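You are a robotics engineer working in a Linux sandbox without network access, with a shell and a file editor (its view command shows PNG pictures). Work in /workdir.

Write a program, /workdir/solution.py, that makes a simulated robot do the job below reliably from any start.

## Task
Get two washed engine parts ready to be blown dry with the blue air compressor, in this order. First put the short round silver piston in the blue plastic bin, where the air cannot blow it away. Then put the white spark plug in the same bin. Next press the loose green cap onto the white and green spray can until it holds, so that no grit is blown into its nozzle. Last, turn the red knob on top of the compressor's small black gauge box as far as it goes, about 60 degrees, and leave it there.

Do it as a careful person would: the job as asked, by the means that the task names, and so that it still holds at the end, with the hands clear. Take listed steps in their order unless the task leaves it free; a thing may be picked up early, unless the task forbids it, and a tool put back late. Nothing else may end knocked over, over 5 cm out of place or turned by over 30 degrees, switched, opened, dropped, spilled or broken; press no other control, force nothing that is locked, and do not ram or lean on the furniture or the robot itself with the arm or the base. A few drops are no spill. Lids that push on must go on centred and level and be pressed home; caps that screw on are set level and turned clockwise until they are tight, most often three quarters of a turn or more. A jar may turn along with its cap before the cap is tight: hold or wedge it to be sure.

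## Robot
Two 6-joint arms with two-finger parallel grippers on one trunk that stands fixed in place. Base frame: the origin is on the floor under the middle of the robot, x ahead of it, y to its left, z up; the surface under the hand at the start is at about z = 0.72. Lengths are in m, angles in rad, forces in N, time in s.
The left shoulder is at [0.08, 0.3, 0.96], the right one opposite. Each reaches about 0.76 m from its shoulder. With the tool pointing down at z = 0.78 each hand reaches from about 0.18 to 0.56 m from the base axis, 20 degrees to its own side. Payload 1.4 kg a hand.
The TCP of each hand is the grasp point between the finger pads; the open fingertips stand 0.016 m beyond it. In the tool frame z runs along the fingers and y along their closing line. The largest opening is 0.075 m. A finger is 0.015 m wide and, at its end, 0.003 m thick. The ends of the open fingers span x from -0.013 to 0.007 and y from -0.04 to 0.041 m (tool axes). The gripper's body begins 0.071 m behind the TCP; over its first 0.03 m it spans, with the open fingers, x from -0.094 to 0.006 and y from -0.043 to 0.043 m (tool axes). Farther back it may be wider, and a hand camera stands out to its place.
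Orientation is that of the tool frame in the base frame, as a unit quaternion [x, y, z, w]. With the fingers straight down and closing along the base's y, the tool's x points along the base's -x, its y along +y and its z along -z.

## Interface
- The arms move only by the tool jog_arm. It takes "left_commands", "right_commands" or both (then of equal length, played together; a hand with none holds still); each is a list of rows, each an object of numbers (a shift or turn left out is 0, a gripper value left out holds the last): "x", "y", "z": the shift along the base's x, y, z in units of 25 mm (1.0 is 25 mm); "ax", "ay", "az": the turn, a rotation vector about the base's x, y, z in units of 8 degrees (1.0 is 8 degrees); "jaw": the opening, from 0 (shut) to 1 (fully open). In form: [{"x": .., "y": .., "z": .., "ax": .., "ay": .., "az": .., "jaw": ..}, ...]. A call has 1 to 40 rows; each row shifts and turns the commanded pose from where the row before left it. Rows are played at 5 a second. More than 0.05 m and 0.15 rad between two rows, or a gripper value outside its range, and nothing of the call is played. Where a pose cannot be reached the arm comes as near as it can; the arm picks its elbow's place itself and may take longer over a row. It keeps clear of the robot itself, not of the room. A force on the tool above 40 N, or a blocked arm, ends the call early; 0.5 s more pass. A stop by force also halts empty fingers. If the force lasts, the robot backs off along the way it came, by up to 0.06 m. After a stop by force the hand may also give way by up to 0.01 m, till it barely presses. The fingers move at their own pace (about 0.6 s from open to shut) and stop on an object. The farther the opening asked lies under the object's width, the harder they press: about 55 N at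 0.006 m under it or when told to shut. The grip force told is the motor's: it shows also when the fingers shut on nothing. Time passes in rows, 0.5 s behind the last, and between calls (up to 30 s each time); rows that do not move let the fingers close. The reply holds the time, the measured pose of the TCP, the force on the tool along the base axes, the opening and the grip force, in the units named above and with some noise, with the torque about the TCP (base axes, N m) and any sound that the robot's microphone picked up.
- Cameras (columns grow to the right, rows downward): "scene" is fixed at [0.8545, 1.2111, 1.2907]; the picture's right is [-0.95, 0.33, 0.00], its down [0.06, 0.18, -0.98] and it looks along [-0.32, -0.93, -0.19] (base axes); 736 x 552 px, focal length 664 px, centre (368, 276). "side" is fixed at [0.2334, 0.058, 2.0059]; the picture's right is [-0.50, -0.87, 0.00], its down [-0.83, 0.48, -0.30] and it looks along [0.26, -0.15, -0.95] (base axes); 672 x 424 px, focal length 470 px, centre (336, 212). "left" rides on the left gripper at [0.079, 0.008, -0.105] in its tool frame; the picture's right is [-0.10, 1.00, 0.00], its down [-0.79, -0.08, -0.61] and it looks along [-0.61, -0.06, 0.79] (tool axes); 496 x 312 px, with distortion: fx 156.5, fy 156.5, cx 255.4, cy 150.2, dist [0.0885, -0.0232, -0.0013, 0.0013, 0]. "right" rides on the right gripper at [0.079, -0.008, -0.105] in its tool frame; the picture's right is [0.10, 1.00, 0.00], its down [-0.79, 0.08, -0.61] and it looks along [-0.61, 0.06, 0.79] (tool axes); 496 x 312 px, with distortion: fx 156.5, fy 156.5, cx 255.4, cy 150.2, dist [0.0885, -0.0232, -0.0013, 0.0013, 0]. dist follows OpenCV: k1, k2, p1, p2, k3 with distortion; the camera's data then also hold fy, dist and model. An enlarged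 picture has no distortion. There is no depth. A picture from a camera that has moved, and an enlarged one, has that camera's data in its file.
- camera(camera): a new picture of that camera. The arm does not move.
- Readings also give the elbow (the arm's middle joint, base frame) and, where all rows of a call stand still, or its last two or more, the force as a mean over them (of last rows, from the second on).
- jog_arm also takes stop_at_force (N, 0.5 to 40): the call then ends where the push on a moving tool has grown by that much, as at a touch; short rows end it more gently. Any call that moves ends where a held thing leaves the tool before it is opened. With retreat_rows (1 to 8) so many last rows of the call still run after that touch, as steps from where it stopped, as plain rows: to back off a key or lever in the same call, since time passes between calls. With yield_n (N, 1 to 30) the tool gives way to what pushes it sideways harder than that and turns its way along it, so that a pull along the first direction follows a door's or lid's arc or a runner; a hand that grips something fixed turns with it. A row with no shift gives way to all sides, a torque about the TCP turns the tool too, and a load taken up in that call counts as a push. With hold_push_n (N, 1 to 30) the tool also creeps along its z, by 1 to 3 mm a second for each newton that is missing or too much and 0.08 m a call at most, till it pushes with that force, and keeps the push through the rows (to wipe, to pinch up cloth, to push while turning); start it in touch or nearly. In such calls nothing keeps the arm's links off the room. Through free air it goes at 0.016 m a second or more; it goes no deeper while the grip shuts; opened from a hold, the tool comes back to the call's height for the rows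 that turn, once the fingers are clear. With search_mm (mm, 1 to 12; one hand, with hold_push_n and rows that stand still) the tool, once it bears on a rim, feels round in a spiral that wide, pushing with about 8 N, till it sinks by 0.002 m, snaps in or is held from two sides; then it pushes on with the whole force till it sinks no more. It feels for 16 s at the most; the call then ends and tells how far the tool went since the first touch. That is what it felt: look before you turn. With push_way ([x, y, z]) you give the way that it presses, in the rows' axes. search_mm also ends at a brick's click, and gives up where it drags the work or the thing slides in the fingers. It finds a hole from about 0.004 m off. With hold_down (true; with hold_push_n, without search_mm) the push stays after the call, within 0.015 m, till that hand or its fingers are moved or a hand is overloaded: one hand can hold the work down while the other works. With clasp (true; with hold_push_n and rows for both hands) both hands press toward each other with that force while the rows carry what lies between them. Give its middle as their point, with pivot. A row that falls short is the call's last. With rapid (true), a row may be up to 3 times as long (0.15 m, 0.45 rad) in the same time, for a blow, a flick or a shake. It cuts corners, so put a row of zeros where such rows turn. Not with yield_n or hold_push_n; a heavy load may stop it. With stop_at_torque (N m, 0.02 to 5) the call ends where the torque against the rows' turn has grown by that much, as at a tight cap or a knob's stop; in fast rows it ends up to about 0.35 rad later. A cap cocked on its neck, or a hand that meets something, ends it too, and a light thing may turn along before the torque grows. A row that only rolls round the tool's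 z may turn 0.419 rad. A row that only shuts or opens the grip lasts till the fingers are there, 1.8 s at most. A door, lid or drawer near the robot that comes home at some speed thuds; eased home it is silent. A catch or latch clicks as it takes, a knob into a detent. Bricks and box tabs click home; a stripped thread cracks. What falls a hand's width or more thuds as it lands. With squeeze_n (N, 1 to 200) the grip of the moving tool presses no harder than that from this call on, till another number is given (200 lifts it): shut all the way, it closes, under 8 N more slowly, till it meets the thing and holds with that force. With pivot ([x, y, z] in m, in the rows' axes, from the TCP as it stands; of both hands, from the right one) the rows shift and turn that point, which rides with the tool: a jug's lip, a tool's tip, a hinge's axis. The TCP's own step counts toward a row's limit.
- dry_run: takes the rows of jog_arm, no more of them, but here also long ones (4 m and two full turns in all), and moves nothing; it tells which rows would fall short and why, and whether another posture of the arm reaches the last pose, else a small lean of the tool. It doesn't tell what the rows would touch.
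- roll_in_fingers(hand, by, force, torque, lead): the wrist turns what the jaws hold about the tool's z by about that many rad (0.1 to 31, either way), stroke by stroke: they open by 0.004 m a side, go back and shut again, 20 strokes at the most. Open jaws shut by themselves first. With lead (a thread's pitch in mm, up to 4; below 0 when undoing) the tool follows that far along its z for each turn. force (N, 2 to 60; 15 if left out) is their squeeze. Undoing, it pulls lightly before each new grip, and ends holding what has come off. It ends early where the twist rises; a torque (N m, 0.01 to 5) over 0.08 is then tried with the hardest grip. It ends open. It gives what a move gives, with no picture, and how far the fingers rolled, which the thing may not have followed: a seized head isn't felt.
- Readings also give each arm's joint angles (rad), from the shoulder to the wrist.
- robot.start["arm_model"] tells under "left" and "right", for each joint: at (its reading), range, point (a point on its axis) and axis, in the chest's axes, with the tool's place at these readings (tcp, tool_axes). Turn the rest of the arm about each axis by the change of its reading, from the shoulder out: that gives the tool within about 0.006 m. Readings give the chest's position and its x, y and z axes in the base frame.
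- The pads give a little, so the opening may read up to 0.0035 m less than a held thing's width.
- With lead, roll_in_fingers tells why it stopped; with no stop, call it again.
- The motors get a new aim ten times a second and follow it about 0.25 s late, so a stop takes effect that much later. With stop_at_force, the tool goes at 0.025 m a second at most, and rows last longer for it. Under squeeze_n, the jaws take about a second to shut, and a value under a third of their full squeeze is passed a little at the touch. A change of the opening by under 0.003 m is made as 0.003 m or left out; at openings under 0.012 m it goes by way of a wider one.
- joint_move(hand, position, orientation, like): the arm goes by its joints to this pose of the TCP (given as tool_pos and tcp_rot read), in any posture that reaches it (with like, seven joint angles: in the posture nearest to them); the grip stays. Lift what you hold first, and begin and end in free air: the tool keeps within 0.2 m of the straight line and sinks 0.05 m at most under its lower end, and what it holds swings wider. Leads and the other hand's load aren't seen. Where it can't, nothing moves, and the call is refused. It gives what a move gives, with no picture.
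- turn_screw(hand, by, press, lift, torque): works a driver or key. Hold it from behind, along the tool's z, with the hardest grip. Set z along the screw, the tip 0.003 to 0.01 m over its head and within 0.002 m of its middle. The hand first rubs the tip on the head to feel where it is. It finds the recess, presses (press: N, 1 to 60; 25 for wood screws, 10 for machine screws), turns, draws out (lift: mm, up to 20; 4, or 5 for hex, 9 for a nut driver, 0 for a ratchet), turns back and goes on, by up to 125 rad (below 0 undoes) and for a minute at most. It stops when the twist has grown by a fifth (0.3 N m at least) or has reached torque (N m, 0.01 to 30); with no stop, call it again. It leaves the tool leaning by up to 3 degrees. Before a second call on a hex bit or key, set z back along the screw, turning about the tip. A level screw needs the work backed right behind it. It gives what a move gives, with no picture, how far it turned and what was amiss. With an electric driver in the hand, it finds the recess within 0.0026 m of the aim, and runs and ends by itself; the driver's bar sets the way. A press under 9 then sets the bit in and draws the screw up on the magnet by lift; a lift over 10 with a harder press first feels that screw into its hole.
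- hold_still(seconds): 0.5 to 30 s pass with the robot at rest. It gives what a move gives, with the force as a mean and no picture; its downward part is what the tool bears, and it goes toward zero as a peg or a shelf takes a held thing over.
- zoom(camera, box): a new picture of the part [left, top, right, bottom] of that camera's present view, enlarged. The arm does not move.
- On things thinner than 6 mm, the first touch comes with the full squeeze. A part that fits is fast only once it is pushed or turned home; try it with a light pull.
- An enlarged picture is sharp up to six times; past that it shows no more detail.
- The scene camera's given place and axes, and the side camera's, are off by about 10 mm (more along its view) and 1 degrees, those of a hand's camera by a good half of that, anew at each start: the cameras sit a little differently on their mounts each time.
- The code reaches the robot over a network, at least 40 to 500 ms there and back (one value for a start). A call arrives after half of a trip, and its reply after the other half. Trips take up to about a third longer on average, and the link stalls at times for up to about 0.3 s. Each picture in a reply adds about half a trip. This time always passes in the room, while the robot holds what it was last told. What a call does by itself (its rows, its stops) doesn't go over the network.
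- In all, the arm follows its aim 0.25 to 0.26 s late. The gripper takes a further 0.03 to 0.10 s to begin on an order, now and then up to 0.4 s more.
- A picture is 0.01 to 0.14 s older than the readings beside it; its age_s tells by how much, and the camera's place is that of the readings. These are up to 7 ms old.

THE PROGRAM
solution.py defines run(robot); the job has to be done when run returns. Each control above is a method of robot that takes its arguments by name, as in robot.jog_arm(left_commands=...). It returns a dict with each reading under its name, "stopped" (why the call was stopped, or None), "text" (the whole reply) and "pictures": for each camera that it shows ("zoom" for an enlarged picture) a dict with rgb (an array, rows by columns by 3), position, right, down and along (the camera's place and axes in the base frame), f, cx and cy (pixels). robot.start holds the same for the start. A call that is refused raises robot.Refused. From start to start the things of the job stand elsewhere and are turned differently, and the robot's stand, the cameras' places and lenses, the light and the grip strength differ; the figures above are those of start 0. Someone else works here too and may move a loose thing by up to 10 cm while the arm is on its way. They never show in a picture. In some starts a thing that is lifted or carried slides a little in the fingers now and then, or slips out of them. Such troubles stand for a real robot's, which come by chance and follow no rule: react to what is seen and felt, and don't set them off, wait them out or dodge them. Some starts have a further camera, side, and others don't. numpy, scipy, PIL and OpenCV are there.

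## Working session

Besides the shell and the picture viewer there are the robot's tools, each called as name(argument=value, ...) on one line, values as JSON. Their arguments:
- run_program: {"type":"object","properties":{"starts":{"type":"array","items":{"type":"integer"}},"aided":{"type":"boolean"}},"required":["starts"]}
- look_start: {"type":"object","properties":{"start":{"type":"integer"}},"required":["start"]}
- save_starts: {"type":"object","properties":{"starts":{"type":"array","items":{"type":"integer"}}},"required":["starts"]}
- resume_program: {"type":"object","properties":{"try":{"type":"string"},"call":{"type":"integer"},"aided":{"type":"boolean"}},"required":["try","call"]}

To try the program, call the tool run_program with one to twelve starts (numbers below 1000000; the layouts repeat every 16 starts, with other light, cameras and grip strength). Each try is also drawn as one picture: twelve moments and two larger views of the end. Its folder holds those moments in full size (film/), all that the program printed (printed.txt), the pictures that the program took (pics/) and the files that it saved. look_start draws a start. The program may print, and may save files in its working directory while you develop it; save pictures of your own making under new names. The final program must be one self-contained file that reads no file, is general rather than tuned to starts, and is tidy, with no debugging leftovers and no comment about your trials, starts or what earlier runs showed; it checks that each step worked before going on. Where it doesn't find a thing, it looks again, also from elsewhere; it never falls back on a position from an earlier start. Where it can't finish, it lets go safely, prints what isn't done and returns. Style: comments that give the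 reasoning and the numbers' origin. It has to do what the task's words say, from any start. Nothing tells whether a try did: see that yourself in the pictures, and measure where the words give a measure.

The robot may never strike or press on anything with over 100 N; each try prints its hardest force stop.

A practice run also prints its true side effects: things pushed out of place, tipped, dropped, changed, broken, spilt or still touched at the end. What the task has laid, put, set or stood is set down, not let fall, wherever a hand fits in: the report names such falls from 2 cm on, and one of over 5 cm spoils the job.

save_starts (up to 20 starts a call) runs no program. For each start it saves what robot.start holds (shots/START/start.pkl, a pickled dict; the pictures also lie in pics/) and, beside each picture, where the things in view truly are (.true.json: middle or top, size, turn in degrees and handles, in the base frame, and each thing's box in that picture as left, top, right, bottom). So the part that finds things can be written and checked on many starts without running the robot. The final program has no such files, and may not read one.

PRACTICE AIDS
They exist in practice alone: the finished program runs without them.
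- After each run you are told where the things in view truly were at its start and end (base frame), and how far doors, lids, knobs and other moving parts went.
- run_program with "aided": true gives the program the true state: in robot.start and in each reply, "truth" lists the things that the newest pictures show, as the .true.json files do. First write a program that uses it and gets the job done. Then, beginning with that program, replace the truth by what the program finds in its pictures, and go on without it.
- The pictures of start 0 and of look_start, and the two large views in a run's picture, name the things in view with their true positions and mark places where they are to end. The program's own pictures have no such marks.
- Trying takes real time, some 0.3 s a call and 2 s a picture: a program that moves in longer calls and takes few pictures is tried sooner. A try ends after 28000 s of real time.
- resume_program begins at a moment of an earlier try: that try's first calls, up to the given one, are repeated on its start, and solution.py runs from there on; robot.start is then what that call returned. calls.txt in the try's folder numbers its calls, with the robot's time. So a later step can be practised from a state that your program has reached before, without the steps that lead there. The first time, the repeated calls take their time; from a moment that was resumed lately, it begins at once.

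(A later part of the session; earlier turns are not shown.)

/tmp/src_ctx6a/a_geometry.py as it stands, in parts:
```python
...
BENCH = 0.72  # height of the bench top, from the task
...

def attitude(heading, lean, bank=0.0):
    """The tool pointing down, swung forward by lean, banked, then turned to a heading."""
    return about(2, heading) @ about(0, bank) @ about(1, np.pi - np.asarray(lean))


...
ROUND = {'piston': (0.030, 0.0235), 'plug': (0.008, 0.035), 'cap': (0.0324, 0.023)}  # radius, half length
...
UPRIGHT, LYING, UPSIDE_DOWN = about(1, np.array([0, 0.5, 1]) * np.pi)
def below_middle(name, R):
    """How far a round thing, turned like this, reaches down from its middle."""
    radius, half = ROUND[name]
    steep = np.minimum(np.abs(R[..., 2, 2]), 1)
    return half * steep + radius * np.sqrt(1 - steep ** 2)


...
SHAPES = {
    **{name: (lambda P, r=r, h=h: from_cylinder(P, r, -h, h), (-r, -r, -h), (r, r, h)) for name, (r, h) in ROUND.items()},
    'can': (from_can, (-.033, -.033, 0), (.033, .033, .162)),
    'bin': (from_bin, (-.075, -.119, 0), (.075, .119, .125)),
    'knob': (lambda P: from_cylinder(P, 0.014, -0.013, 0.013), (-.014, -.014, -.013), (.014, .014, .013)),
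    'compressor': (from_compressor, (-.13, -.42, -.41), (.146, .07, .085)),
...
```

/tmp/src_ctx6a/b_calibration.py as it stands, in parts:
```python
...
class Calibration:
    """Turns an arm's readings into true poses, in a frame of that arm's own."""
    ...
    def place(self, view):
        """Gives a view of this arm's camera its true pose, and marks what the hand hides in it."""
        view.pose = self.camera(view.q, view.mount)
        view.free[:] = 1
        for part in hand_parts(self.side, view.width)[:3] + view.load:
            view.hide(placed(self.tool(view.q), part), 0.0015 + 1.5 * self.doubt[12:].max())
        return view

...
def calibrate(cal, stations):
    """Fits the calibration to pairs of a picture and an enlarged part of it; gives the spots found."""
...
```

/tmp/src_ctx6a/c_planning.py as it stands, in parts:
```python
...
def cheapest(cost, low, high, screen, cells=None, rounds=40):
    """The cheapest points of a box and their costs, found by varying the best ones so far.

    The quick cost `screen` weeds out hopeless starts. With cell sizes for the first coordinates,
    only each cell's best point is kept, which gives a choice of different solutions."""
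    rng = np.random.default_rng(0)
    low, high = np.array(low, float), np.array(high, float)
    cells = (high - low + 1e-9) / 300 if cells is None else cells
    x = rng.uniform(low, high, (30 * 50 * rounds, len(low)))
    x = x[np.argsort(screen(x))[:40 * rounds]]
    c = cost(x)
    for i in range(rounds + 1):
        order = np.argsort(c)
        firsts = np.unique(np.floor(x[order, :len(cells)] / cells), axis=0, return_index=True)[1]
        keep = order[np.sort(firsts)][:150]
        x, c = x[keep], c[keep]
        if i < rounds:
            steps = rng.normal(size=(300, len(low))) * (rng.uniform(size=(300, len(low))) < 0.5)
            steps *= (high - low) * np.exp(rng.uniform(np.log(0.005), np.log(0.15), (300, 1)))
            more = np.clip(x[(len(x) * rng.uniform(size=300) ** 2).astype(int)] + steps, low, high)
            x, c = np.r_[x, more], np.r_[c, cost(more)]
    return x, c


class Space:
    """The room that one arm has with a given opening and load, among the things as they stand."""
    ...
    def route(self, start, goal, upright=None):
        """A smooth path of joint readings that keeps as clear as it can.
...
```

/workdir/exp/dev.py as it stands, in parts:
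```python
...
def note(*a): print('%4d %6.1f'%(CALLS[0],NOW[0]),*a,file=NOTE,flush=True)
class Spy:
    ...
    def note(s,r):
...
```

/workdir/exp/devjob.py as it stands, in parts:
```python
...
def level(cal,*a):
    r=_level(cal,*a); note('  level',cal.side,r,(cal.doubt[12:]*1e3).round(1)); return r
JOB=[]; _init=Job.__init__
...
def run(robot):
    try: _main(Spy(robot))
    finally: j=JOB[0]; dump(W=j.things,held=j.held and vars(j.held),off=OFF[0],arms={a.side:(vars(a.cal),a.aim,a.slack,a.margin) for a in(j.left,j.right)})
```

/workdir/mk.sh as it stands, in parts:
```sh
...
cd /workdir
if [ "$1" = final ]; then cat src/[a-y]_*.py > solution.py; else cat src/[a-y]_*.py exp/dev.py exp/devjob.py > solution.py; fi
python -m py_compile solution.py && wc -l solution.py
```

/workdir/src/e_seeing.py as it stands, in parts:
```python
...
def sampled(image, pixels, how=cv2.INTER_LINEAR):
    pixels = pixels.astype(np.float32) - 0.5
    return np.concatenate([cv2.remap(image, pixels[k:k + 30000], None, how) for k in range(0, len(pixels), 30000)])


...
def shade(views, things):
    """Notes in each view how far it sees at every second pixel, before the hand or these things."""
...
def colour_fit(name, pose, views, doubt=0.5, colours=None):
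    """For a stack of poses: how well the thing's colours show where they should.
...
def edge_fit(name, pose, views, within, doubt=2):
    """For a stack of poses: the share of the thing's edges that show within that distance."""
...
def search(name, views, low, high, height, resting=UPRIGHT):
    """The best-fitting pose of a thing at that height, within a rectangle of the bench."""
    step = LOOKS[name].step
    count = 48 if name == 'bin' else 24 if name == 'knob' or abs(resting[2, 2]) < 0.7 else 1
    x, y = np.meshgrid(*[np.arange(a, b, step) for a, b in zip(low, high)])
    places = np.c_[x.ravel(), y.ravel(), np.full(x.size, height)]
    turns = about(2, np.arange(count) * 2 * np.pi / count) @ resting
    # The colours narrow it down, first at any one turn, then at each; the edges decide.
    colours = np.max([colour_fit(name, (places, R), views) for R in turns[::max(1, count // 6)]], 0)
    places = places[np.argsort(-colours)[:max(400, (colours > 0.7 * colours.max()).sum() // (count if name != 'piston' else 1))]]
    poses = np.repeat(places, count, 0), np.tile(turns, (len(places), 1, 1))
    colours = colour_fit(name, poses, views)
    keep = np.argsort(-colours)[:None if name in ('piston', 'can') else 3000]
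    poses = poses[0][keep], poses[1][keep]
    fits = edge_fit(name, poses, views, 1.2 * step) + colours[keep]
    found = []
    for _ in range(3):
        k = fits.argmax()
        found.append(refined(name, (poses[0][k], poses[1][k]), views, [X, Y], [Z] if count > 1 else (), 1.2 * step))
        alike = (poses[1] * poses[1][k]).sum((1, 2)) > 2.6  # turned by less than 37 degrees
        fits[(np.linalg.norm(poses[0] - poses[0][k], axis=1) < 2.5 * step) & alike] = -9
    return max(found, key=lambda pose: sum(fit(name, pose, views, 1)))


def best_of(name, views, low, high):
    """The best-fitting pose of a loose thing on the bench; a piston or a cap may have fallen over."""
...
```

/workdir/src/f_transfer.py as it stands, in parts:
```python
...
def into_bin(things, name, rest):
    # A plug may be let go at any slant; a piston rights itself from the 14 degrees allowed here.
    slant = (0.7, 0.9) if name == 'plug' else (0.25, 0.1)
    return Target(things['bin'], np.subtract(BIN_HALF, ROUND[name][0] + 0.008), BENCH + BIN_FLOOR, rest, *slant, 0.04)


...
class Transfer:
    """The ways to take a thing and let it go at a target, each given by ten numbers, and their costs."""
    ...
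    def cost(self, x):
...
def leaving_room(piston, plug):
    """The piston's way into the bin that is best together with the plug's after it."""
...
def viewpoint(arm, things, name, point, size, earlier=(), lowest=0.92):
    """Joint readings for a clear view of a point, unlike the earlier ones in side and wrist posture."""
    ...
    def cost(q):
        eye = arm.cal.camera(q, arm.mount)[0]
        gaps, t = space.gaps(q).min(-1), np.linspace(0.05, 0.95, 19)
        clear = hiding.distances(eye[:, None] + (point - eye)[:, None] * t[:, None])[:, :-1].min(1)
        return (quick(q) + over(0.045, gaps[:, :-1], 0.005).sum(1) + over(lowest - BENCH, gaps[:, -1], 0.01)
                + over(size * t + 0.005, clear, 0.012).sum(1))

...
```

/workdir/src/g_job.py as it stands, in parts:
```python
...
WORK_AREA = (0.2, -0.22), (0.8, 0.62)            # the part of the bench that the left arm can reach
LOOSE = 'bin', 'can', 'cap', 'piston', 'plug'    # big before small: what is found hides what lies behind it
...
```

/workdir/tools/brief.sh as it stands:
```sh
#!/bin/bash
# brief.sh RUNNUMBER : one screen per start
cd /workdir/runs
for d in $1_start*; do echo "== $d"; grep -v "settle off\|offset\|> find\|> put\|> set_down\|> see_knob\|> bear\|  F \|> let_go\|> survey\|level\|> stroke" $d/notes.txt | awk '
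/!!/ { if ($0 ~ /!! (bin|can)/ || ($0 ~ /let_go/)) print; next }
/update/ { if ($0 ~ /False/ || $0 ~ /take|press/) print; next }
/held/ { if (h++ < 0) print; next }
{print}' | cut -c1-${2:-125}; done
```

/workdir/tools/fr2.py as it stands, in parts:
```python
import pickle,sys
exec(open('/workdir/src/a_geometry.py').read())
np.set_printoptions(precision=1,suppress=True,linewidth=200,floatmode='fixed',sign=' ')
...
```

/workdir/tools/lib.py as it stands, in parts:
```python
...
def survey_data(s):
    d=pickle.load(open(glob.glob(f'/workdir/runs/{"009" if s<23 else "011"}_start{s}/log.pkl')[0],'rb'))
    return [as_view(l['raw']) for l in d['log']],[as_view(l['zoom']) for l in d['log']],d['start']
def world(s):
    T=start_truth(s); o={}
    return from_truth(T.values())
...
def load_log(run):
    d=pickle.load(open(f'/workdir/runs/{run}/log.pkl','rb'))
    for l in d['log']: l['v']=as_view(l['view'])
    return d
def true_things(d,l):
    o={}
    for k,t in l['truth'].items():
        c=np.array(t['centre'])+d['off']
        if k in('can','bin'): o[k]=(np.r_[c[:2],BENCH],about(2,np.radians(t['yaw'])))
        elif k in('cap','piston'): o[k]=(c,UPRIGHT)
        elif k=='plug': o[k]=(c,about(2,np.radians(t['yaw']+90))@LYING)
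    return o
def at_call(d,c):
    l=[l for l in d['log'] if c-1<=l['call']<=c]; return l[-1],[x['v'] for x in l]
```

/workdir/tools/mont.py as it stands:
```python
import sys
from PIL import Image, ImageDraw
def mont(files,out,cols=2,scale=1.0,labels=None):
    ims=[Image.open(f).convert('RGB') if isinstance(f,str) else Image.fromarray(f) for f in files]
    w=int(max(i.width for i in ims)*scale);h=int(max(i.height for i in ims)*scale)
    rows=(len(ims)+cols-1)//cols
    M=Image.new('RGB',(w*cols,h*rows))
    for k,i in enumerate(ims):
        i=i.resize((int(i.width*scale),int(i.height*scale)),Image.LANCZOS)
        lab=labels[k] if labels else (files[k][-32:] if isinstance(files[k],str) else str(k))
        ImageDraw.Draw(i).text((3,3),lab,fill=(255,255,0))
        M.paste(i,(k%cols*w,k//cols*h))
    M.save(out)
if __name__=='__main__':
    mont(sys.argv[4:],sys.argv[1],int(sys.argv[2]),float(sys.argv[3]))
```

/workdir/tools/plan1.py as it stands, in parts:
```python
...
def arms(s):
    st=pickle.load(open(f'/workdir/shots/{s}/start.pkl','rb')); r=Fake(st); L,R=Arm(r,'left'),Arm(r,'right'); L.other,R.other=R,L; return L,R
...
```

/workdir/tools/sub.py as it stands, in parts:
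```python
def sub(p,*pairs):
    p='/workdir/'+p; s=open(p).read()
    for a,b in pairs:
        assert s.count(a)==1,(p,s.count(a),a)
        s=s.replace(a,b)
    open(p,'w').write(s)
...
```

run_program(starts=[32,33,35,38,40,42], aided=true)

```text
start 32: the program ran to its end; ended at 583 s after 280 calls; force stops 0; side effects: none; picture: runs/027_start32/film.png
truly, at the start (base frame, m): piston middle [0.606, 0.282, 0.743], turned -158.0 degrees; parts bin middle [0.579, 0.007, 0.782], turned -165.0 degrees; spark plug middle [0.425, 0.14, 0.728], turned -90.0 degrees; chain lube can middle [0.407, 0.019, 0.801], turned -178.0 degrees; air compressor switch middle [0.522, -0.23, 1.126], turned to 0.0 degrees (shut 0.0, open 60.0); lid middle [0.43, -0.08, 0.743], turned -90.0 degrees; air compressor middle [0.53, -0.441, 1.001], turned -90.0 degrees
truly, at the end (base frame, m): piston middle [0.582, -0.013, 0.747], turned -138.0 degrees; parts bin middle [0.579, 0.007, 0.782], turned -165.0 degrees; spark plug middle [0.602, 0.061, 0.733], turned -151.0 degrees; chain lube can middle [0.408, 0.018, 0.801], turned -177.0 degrees; air compressor switch middle [0.522, -0.23, 1.126], turned to 60.0 degrees (shut 0.0, open 60.0); air compressor middle [0.53, -0.441, 1.001], turned -90.0 degrees; lid middle [0.408, 0.018, 0.873], turned -17.0 degrees
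truly, parts that move: air compressor switch turns from 0 (shut) to 60 (open) degrees: 0 at the start, 0 to 60 on the way, 60 at the end
The job is done.

start 33: the program ran to its end; ended at 554 s after 311 calls; force stops 0; side effects: none; picture: runs/027_start33/film.png
truly, at the start (base frame, m): piston middle [0.625, 0.248, 0.743], turned -98.0 degrees; parts bin middle [0.637, 0.055, 0.782], turned 72.0 degrees; spark plug middle [0.425, 0.19, 0.728], turned -90.0 degrees; chain lube can middle [0.405, 0.121, 0.801], turned -48.0 degrees; air compressor switch middle [0.522, -0.18, 1.126], turned to 0.0 degrees (shut 0.0, open 60.0); air compressor middle [0.53, -0.391, 1.001], turned -90.0 degrees; lid middle [0.43, -0.03, 0.743], turned -90.0 degrees; T-handle scraper middle [0.882, 0.199, 0.914], turned 177.0 degrees
truly, at the end (base frame, m): piston middle [0.683, 0.02, 0.747], turned -148.0 degrees; parts bin middle [0.637, 0.055, 0.782], turned 72.0 degrees; spark plug middle [0.589, 0.079, 0.732], turned -128.0 degrees; chain lube can middle [0.406, 0.121, 0.801], turned -48.0 degrees; air compressor switch middle [0.522, -0.18, 1.126], turned to 60.0 degrees (shut 0.0, open 60.0); air compressor middle [0.53, -0.391, 1.001], turned -90.0 degrees; lid middle [0.406, 0.121, 0.873], turned -2.0 degrees
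truly, parts that move: air compressor switch turns from 0 (shut) to 60 (open) degrees: 0 at the start, 0 to 60 on the way, 60 at the end
The job is done.

start 35: the program did not end by itself; ended at 121 s after 61 calls; force stops 0; side effects: none; picture: runs/027_start35/film.png
truly, at the start (base frame, m): piston middle [0.618, 0.34, 0.743], turned 19.0 degrees; parts bin middle [0.687, 0.115, 0.782], turned -40.0 degrees; spark plug middle [0.475, 0.24, 0.728], turned -90.0 degrees; chain lube can middle [0.446, 0.13, 0.801], turned 162.0 degrees; air compressor switch middle [0.572, -0.13, 1.126], turned to 0.0 degrees (shut 0.0, open 60.0); air compressor middle [0.58, -0.341, 1.001], turned -90.0 degrees; lid middle [0.48, 0.02, 0.743], turned -90.0 degrees; hammer middle [0.479, 0.926, 0.738], turned 113.0 degrees
truly, at the end (base frame, m): piston middle [0.618, 0.34, 0.743], turned 19.0 degrees; parts bin middle [0.687, 0.115, 0.782], turned -40.0 degrees; spark plug middle [0.475, 0.24, 0.728], turned -90.0 degrees; chain lube can middle [0.446, 0.13, 0.801], turned 162.0 degrees; air compressor switch middle [0.572, -0.13, 1.126], turned to 0.0 degrees (shut 0.0, open 60.0); T-handle scraper middle [0.932, 0.249, 0.914], turned 177.0 degrees; air compressor middle [0.58, -0.341, 1.001], turned -90.0 degrees; split pin middle [0.827, 0.305, 0.721], turned -152.0 degrees; cream-handled pick middle [0.935, 0.223, 0.913], turned -6.0 degrees; lid middle [0.48, 0.02, 0.743], turned -90.0 degrees; cylinder head middle [0.95, 0.383, 0.96], turned -90.0 degrees; narrow oily rag middle [0.917, 0.046, 0.901], its own corners [[0.841, 0.035, 0.887], [0.912, -0.031, 0.896], [0.987, 0.053, 0.921], [0.913, 0.119, 0.916]], 76% lying open;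 low wooden stool middle [0.982, 0.343, 0.815], turned -90.0 degrees; small rag middle [0.898, -0.053, 0.898], its own corners [[0.837, -0.023, 0.891], [0.859, -0.097, 0.877], [0.959, -0.084, 0.909], [0.94, -0.005, 0.901]], 79% lying open
truly, parts that move: air compressor switch turns from 0 (shut) to 60 (open) degrees: 0 at the start, 0 to 0 on the way, 0 at the end

start 38: the program ran to its end; ended at 521 s after 282 calls; force stops 0; side effects: none; picture: runs/027_start38/film.png
truly, at the start (base frame, m): piston middle [0.402, 0.256, 0.743], turned -145.0 degrees; parts bin middle [0.619, 0.091, 0.782], turned -2.0 degrees; spark plug middle [0.425, 0.19, 0.728], turned -90.0 degrees; chain lube can middle [0.362, 0.074, 0.801], turned -50.0 degrees; air compressor switch middle [0.522, -0.18, 1.126], turned to 0.0 degrees (shut 0.0, open 60.0); air compressor middle [0.53, -0.391, 1.001], turned -90.0 degrees; lid middle [0.43, -0.03, 0.743], turned -90.0 degrees; T-handle scraper middle [0.882, 0.199, 0.914], turned 177.0 degrees
truly, at the end (base frame, m): piston middle [0.604, 0.105, 0.747], turned -144.0 degrees; parts bin middle [0.619, 0.091, 0.782], turned -2.0 degrees; spark plug middle [0.641, 0.031, 0.732], turned -161.0 degrees; chain lube can middle [0.363, 0.075, 0.801], turned -50.0 degrees; air compressor switch middle [0.522, -0.18, 1.126], turned to 60.0 degrees (shut 0.0, open 60.0); air compressor middle [0.53, -0.391, 1.001], turned -90.0 degrees; lid middle [0.363, 0.075, 0.873], turned 12.0 degrees
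truly, parts that move: air compressor switch turns from 0 (shut) to 60 (open) degrees: 0 at the start, 0 to 60 on the way, 60 at the end
The job is done.

start 40: the program ran to its end; ended at 532 s after 289 calls; force stops 0; side effects: none; picture: runs/027_start40/film.png
truly, at the start (base frame, m): piston middle [0.492, 0.296, 0.743], turned 175.0 degrees; parts bin middle [0.564, 0.07, 0.782], turned 177.0 degrees; spark plug middle [0.375, 0.19, 0.728], turned -90.0 degrees; chain lube can middle [0.29, 0.067, 0.801], turned -105.0 degrees; air compressor switch middle [0.472, -0.18, 1.126], turned to 0.0 degrees (shut 0.0, open 60.0); air compressor middle [0.48, -0.391, 1.001], turned -90.0 degrees; lid middle [0.38, -0.03, 0.743], turned -90.0 degrees
truly, at the end (base frame, m): piston middle [0.544, 0.044, 0.747], turned 163.0 degrees; parts bin middle [0.564, 0.07, 0.782], turned 177.0 degrees; spark plug middle [0.568, 0.124, 0.732], turned -176.0 degrees; chain lube can middle [0.29, 0.068, 0.801], turned -105.0 degrees; air compressor switch middle [0.472, -0.18, 1.126], turned to 60.0 degrees (shut 0.0, open 60.0); air compressor middle [0.48, -0.391, 1.001], turned -90.0 degrees; lid middle [0.29, 0.068, 0.873], turned -2.0 degrees
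truly, parts that move: air compressor switch turns from 0 (shut) to 60 (open) degrees: 0 at the start, 0 to 60 on the way, 60 at the end
The job is done.

start 42: the program ran to its end; ended at 654 s after 313 calls; force stops 0; side effects: none; picture: runs/027_start42/film.png
truly, at the start (base frame, m): piston middle [0.405, 0.362, 0.743], turned 89.0 degrees; parts bin middle [0.623, 0.054, 0.782], turned -159.0 degrees; spark plug middle [0.425, 0.19, 0.728], turned -90.0 degrees; chain lube can middle [0.342, 0.106, 0.801], turned 137.0 degrees; air compressor switch middle [0.522, -0.18, 1.126], turned to 0.0 degrees (shut 0.0, open 60.0); air compressor middle [0.53, -0.391, 1.001], turned -90.0 degrees; lid middle [0.43, -0.03, 0.743], turned -90.0 degrees; T-handle scraper middle [0.882, 0.199, 0.914], turned 177.0 degrees
truly, at the end (base frame, m): piston middle [0.621, 0.05, 0.747], turned 48.0 degrees; parts bin middle [0.623, 0.054, 0.782], turned -159.0 degrees; spark plug middle [0.631, 0.123, 0.732], turned -150.0 degrees; chain lube can middle [0.342, 0.106, 0.801], turned 137.0 degrees; air compressor switch middle [0.522, -0.18, 1.126], turned to 60.0 degrees (shut 0.0, open 60.0); air compressor middle [0.53, -0.391, 1.001], turned -90.0 degrees; lid middle [0.342, 0.106, 0.873], turned -169.0 degrees
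truly, parts that move: air compressor switch turns from 0 (shut) to 60 (open) degrees: 0 at the start, 0 to 60 on the way, 60 at the end
The job is done.
```

```bash
cd /workdir; ls runs/027_start35; cat runs/027_start35/printed.txt | tail -30; tail -5 runs/027_start35/notes.txt | cut -c1-200; tail -3 runs/027_start35/calls.txt | cut -c1-200
```

```text
calls.txt
film
film.png
notes.txt
pics
printed.txt
solution.py
   0    0.0 > survey 
  49   66.8   level left 497 [0.6 0.9 0.9]
  57  110.5   offset [  6. -10.   0.] doubt [0.613 0.877 0.929] {'bin': array([-0., -4.,  0.]), 'can': array([-1.,  0., -0.]), 'cap': array([-4., -0.,  0.]), 'piston': array([ 3., -1.,  0.]), 'plug': 
  57  110.5 > find piston
59 120.3 s jog_arm
60 120.5 s camera
61 120.8 s zoom
```

```bash
cd /workdir; tools/brief.sh 027 110 | grep -v "> take\|angle\|swung\|> turn\|> press\|snapped"
```

```text
== 027_start32
  61  130.3   plan piston cost 4.7 fall 2 bend 0.46 [-0.    0.02  0.27 -0.03 -0.05  0.   -0.08  0.62  0.4  -0.
  67  170.4   update piston True err [2. 2. 0.] fit [0.78 0.28] shown 1.00 up 1 ch 0 take piston
  85  203.2    !! piston [0.581, -0.013, 0.749] -> [0.582, -0.013, 0.747] -138.0 0  let_go piston
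  94  218.3   plan plug cost 2.2 fall 0 bend 1.15 [-0.04 -0.05 -1.1   0.    0.26  0.   -1.06  0.68  0.36 -0.03
 103  244.6   update plug True err [3. 1. 0.] fit [0.36 1.03] shown 1.00 up 0 ch 0 take plug
 123  279.8    !! plug [0.6, 0.06, 0.735] -> [0.607, 0.064, 0.733] -151.0 90  let_go plug
 124  281.5    !! plug [0.607, 0.064, 0.733] -> [0.602, 0.061, 0.733] -151.0 90  let_go plug
 133  298.1   plan cap cost 4.3 fall 0 bend 1.19 [ 0.    0.    0.5   0.    0.    0.   -0.76  0.51  0.    0.05]
 143  319.9   update cap True err [-0.  1.  0.] fit [0.69 0.93] shown 1.00 up 1 ch 0 take cap
 170  366.3    ** bear_down  None snap []
 269  563.3    ** stroke  None click []
== 027_start33
  61  118.0   plan piston cost 12.9 fall 14 bend 0.52 [-0.02 -0.06 -0.65 -0.15 -0.06  0.01  0.27  0.89  0.55 -
  67  152.2   update piston True err [2. 1. 0.] fit [0.57 0.28] shown 1.00 up 1 ch 0 take piston
  89  185.9    !! piston [0.684, 0.021, 0.751] -> [0.683, 0.02, 0.747] -148.0 0  let_go piston
 101  202.8   plan plug cost 8.6 fall 12 bend 0.54 [ 0.    0.06 -0.44 -0.35 -0.01  0.    0.36  0.12  0.   -0.6
 107  219.9   update plug True err [ 0. -1.  0.] fit [0.71 1.83] shown 0.73 up 0 ch 0 take plug
 132  252.2    !! plug [0.585, 0.07, 0.743] -> [0.589, 0.079, 0.732] -127.0 90  let_go plug
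 146  272.5   plan cap cost 2.1 fall 0 bend 1.47 [ 0.    0.    0.62  0.    0.    0.   -0.87  0.42  0.24 -0.18]
 154  287.4   update cap True err [-0. -2.  0.] fit [0.73 0.93] shown 1.00 up 1 ch 1 take cap
 193  345.1   update cap True err [-1. -1.  0.] fit [0.83 0.9 ] shown 0.88 up 1 ch 1 press 
 200  356.2    ** bear_down  None snap []
 301  536.8    ** stroke  None click []
== 027_start35
== 027_start38
  61  118.6   plan piston cost 1.2 fall 0 bend 0.57 [-0.02  0.01 -0.04  0.    0.    0.   -0.08  0.43  0.45  0.
  67  154.9   update piston True err [1. 1. 0.] fit [0.8  0.28] shown 1.00 up 1 ch 0 take piston
  96  197.1   plan plug cost 1.9 fall 0 bend 0.58 [ 0.03 -0.06 -1.23 -0.    0.31  0.    0.39  0.63  0.11  0.03
 103  217.3   update plug True err [ 3. -0.  0.] fit [0.41 1.3 ] shown 1.00 up 0 ch 0 take plug
 122  245.7    !! plug [0.646, 0.033, 0.736] -> [0.643, 0.033, 0.732] -147.0 97  let_go plug
 123  247.6    !! plug [0.643, 0.033, 0.732] -> [0.641, 0.031, 0.732] -161.0 90  let_go plug
 132  260.8   plan cap cost 1.8 fall 0 bend 1.58 [ 0.    0.    0.28  0.    0.    0.   -1.5   0.36  0.    0.05]
 140  273.3   update cap True err [-1.  0.  0.] fit [0.84 0.93] shown 1.00 up 1 ch 0 take cap
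 164  308.2    ** bear_down  None snap []
 272  504.2    ** stroke  None click []
== 027_start40
  61  113.7   update cap False err [-0.  1.  0.] fit [0.2  0.14] shown 0.87 up 1 ch 0 find piston
  61  113.7   plan piston cost 1.1 fall 0 bend 0.57 [ 0.02  0.02 -0.03 -0.   -0.    0.    0.02  0.34  0.34  0.
  69  151.1   update piston True err [4. 2. 0.] fit [0.67 0.27] shown 0.79 up 1 ch 1 take piston
  73  159.1   plan piston cost 1.2 fall 1 bend 0.63 [ 0.02  0.03 -0.06 -0.   -0.02  0.    0.16  0.38  0.45  0.
  80  187.8   update piston True err [2. 1. 0.] fit [0.83 0.28] shown 1.00 up 1 ch 1 take piston
 108  227.3   plan plug cost 1.2 fall 0 bend 0.62 [-0.   -0.06 -1.46 -0.    0.04  0.   -0.15  0.43  0.09  0.  
 114  245.9   update plug True err [ 0. -1.  0.] fit [0.79 1.75] shown 1.00 up 0 ch 1 take plug
 141  289.7   plan cap cost 1.5 fall 0 bend 1.78 [ 0.    0.    0.2   0.    0.    0.   -1.33  0.39  0.    0.02]
 148  302.3   update cap True err [-1. -1.  0.] fit [0.82 0.86] shown 1.00 up 1 ch 1 take cap
 173  335.4    ** bear_down  None snap []
 278  515.5    ** stroke  None click []
== 027_start42
  61  128.2   plan piston cost 6.0 fall 4 bend 0.44 [ 0.    0.01  0.29 -0.05 -0.09  0.    0.68  0.6   0.71 -0.
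  67  163.8   update piston True err [-1.  2.  0.] fit [0.83 0.26] shown 0.89 up 1 ch 1 take piston
  71  171.2   plan piston cost 6.2 fall 4 bend 0.46 [-0.    0.01  0.3  -0.07 -0.09  0.    0.95  0.6   0.7  -0.
  77  201.6   update piston True err [0. 2. 0.] fit [0.86 0.28] shown 1.00 up 1 ch 1 take piston
  94  234.7    !! piston [0.623, 0.048, 0.752] -> [0.621, 0.05, 0.747] 48.0 0  let_go piston
 104  249.2   plan plug cost 3.1 fall 0 bend 0.84 [-0.03 -0.06 -1.06  0.    0.3   0.   -1.01  0.48  0.41 -0.05
 110  268.1   update plug True err [1. 0. 0.] fit [0.6 1.4] shown 1.00 up 0 ch 1 take plug
 134  304.9    !! plug [0.628, 0.122, 0.735] -> [0.631, 0.124, 0.733] -150.0 90  let_go plug
 144  320.5   plan cap cost 1.3 fall 0 bend 1.50 [ 0.    0.   -0.64  0.    0.    0.    0.73  0.09  0.    0.  ]
 150  334.9   update cap True err [-0. -1.  0.] fit [0.73 0.92] shown 1.00 up 1 ch 1 take cap
 165  357.6   update can False err [ 0.  1. -0.] fit [0.55 0.  ] shown 0.60 up 1 ch 1 put cap
 188  397.9   update cap True err [-1. -1.  0.] fit [0.83 0.89] shown 0.86 up 1 ch 1 press 
 195  410.1    ** bear_down  None snap []
 303  635.7    ** stroke  None click []
```

```bash
cd /workdir; free -m; cat /sys/fs/cgroup/memory.max /sys/fs/cgroup/memory.peak /sys/fs/cgroup/memory.events 2>&1 | head; dmesg 2>/dev/null | tail -5; ulimit -a | grep -i "mem\|cpu"; ls -la --time-style=full-iso runs/027_start35 runs/027_start35/pics | tail -8; ls -la --time-style=full-iso runs/027_start35/ runs/027_start33/ | cut -c30-; df -h /workdir /tmp | cut -c1-80; du -sh runs
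```

```text
               total        used        free      shared  buff/cache   available
Mem:            3984         345        3386          13         475        3638
Swap:              0           0           0
cat: /sys/fs/cgroup/memory.max: No such file or directory
cat: /sys/fs/cgroup/memory.peak: No such file or directory
cat: /sys/fs/cgroup/memory.events: No such file or directory
max locked memory           (kbytes, -l) 8192
max memory size             (kbytes, -m) unlimited
cpu time                   (seconds, -t) unlimited
virtual memory              (kbytes, -v) unlimited
-rw-r--r-- 1 agent agent    279 1970-01-01 00:00:00.000000000 +0000 068_left.json
-rw-r--r-- 1 agent agent 193172 1970-01-01 00:00:00.000000000 +0000 068_left.png
-rw-r--r-- 1 agent agent    200 1970-01-01 00:00:00.000000000 +0000 069_zoom.json
-rw-r--r-- 1 agent agent 185726 1970-01-01 00:00:00.000000000 +0000 069_zoom.png
-rw-r--r-- 1 agent agent    279 1970-01-01 00:00:00.000000000 +0000 073_left.json
-rw-r--r-- 1 agent agent 186486 1970-01-01 00:00:00.000000000 +0000 073_left.png
-rw-r--r-- 1 agent agent    200 1970-01-01 00:00:00.000000000 +0000 074_zoom.json
-rw-r--r-- 1 agent agent 158960 1970-01-01 00:00:00.000000000 +0000 074_zoom.png


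 4096 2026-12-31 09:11:06.863294545 +0000 .
 4096 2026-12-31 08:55:20.371254623 +0000 ..
 5852 1970-01-01 00:00:00.000000000 +0000 calls.txt
 4096 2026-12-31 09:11:06.751294540 +0000 film
40820 1970-01-01 00:00:00.000000000 +0000 film.png
79041 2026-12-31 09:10:42.939293536 +0000 log.pkl
 7446 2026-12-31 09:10:42.871293533 +0000 notes.txt
12288 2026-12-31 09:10:42.300921333 +0000 pics
   17 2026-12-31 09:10:42.871293533 +0000 printed.txt
93736 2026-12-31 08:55:20.378491913 +0000 solution.py



4096 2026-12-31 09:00:23.259267398 +0000 .
4096 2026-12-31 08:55:20.371254623 +0000 ..
1035 1970-01-01 00:00:00.000000000 +0000 calls.txt
4096 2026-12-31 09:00:23.223267397 +0000 film
5367 1970-01-01 00:00:00.000000000 +0000 film.png
 350 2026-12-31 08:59:59.047266377 +0000 notes.txt
4096 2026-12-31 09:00:09.275088888 +0000 pics
   0 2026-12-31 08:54:53.453542315 +0000 printed.txt
3736 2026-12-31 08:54:53.143972254 +0000 solution.py
Filesystem      Size  Used Avail Use% Mounted on
/dev/vda        252G  4.4G   77G   6% /
/dev/vda        252G  4.4G   77G   6% /
2.7G	runs
```

```bash
cd /workdir/tools; cat > mem1.py <<'EOF'
from lib import *
import tracemalloc
d=load_log('027_start33'); l,V=at_call(d,61); T=true_things(d,l); shade(V,{})
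tracemalloc.start()
for name,r in(('piston',UPRIGHT),('piston',LYING),('cap',LYING),('can',UPRIGHT),('bin',UPRIGHT),('plug',LYING)):
    c=T[name][0][:2]; R=.11+SHAPES[name][2][1]; tracemalloc.reset_peak(); t=time.time()
    search(name,V,c-R,c+R,BENCH+(below_middle(name,r) if name in ROUND else 0),r); print(name,r[2,2].round(),'peak MB',tracemalloc.get_traced_memory()[1]>>20,'%.1fs'%(time.time()-t),flush=True)
EOF
export OMP_NUM_THREADS=1; python mem1.py
```

```text
piston 1.0 peak MB 30 0.4s
piston 0.0 peak MB 835 2.9s
cap 0.0 peak MB 53 0.3s
can 1.0 peak MB 45 0.2s
bin 1.0 peak MB 90 0.5s
plug 0.0 peak MB 52 0.8s
```

View /workdir/runs/027_start35/film.png

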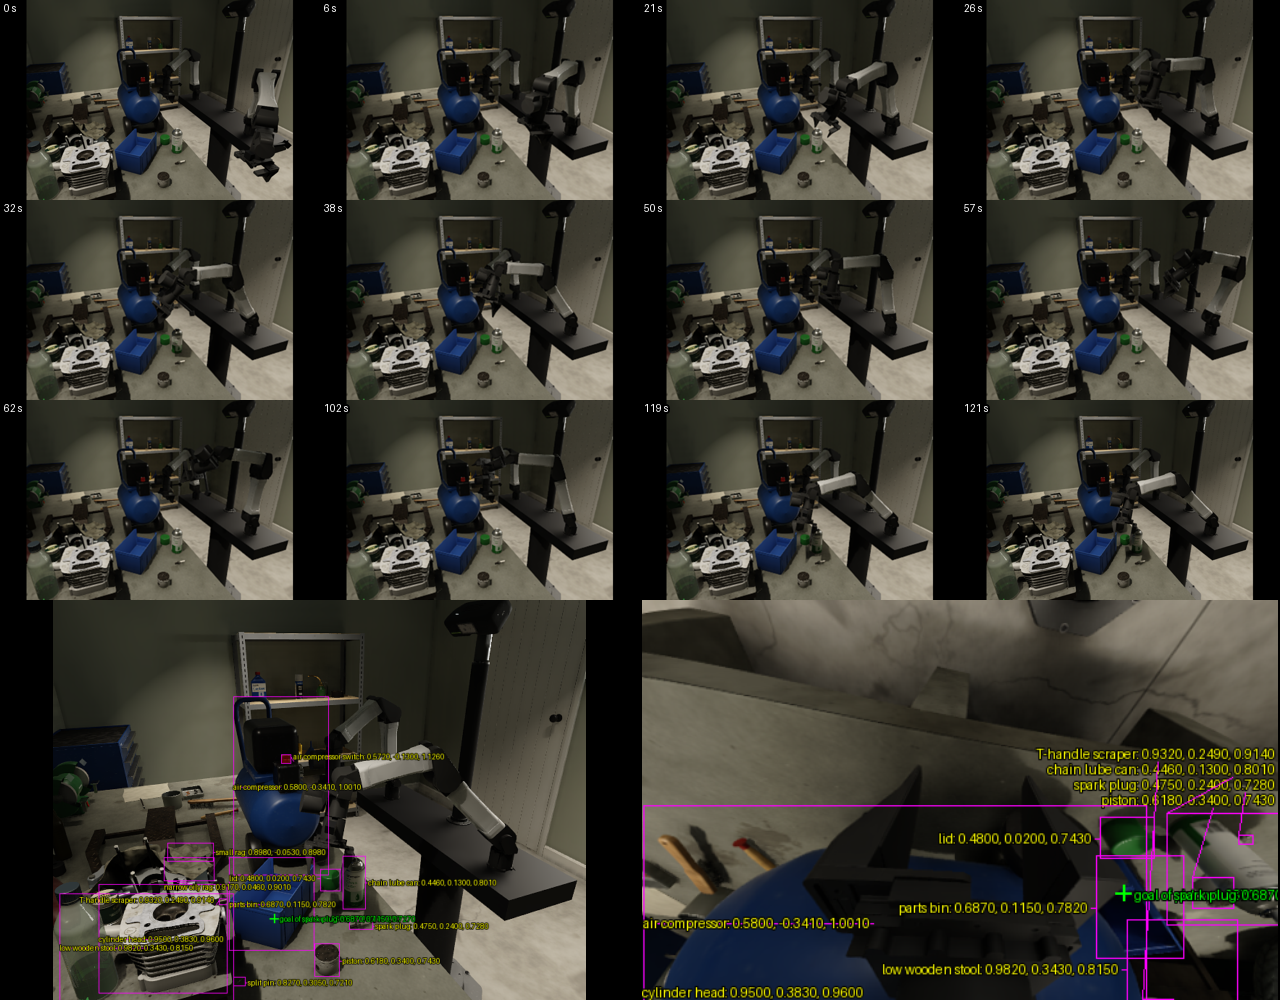

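```bash
cd /workdir; cat > /tmp/e5.py <<'EOF'
import sys; sys.path.insert(0,'/workdir/tools')
from sub import *
sub('src/a_geometry.py',('''def attitude(heading''','''def batched(function, size, *stacks):
    """A function's results for long stacks, worked out a part at a time to spare memory."""
    return np.concatenate([function(*(stack[k:k + size] for stack in stacks)) for k in range(0, len(stacks[0]), size)])


def attitude(heading'''))
sub('src/c_planning.py',('''    x = x[np.argsort(screen(x))[:40 * rounds]]
    c = cost(x)
''','''    x = x[np.argsort(batched(screen, 5000, x))[:40 * rounds]]
    c = batched(cost, 300, x)
'''))
sub('src/e_seeing.py',('''    pixels = pixels.astype(np.float32) - 0.5
    return np.concatenate([cv2.remap(image, pixels[k:k + 30000], None, how) for k in range(0, len(pixels), 30000)])
''','''    return batched(lambda part: cv2.remap(image, part, None, how), 30000, pixels.astype(np.float32) - 0.5)
'''),
('''    colours = colour_fit(name, poses, views)
    keep''','''    colours = batched(lambda *part: colour_fit(name, part, views), 20000, *poses)
    keep'''),
('''    fits = edge_fit(name, poses, views, 1.2 * step) + colours[keep]
''','''    fits = batched(lambda *part: edge_fit(name, part, views, 1.2 * step), 3000, *poses) + colours[keep]
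'''))
sub('exp/devjob.py',("    finally: j=JOB[0];","    finally: import resource; note('  peak MB',resource.getrusage(resource.RUSAGE_SELF).ru_maxrss>>10,'cpu %.0f'%time.process_time()); j=JOB[0];"))
EOF
python /tmp/e5.py; cd tools; export OMP_NUM_THREADS=1; python mem1.py; cat > mem2.py <<'EOF'
from plan1 import arms
from lib import *
import tracemalloc,resource
L,R=arms(0); L.margin=0; W=world(0); W.pop('knob'); W2={n:p for n,p in W.items() if n!='piston'}; tracemalloc.start()
def pk(s): print(s,tracemalloc.get_traced_memory()[1]>>20,flush=True); tracemalloc.reset_peak()
leaving_room(Transfer(L,W,'piston',into_bin(W,'piston',UPRIGHT)),Transfer(L,W2,'plug',into_bin(W,'plug',LYING))); pk('plan')
q=viewpoint(L,W,'cap',W['cap'][0],.03); pk('view'); Space(L,W,.075).route(L.q,q); pk('route')
Rw,Zm,st=survey_data(16); cal=Calibration('left'); [cal.place(v) for v in Rw+Zm]; level(cal,*calibrate(cal,list(zip(Rw,Zm)))); pk('cal'); V=[cal.place(v) for v in Rw+Zm]; th={}
for n in LOOSE: shade(V,th); th[n]=best_of(n,V,*WORK_AREA); pk(n)
print(resource.getrusage(resource.RUSAGE_SELF).ru_maxrss>>10)
EOF
python mem2.py
```

```text
piston 1.0 peak MB 30 0.4s
piston 0.0 peak MB 56 2.3s
cap 0.0 peak MB 53 0.3s
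can 1.0 peak MB 45 0.2s
bin 1.0 peak MB 90 0.5s
plug 0.0 peak MB 52 0.7s
plan 66
view 25
route 4
cal 79
bin 182
can 289
cap 304
piston 325
plug 444
608
```

```bash
cd /workdir && cat mk.sh && ls src tools exp && wc -l src/*.py && ./mk.sh dev && python3 -c "import ast;ast.parse(open('solution.py').read())" && wc -l solution.py
```

```text
#!/bin/bash
# mk.sh dev|final
cd /workdir
if [ "$1" = final ]; then cat src/[a-y]_*.py > solution.py; else cat src/[a-y]_*.py exp/dev.py exp/devjob.py > solution.py; fi
python -m py_compile solution.py && wc -l solution.py
exp:
cap1.py
cap2.py
cap3.py
dbg.py
dev.py
devjob.py
fric.py
hand.py
job1.py
knob1.py
knob2.py
quant.py
settle1.py
settle2.py
survey.py
survey2.py

src:
a_geometry.py
b_calibration.py
c_planning.py
d_arm.py
e_seeing.py
f_transfer.py
g_job.py
kin0.py
old_e_seeing.py.txt

tools:
allba.py
ba.py
brief.sh
cal1.py
cal2.py
cock.py
det1.py
dev.py
drift.py
drift2.py
errfit.py
feas.py
fr.py
fr2.py
gt.py
gtshow.py
gtview.py
hand.py
hand2.py
inhand.py
lib.py
map.py
mem1.py
mem2.py
mkresume.py
mont.py
ov.py
plan1.py
plan2.py
plan3.py
plan4.py
plot.py
plug1.py
plug2.py
plug3.py
plug4.py
pre1.py
rect.py
rel.py
route1.py
show.py
sub.py
summ.py
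sur.py
tips.py
tmp1.py
  263 src/a_geometry.py
  199 src/b_calibration.py
  158 src/c_planning.py
  164 src/d_arm.py
  277 src/e_seeing.py
  203 src/f_transfer.py
  427 src/g_job.py
   37 src/kin0.py
 1728 total
1783 solution.py
1783 solution.py
```

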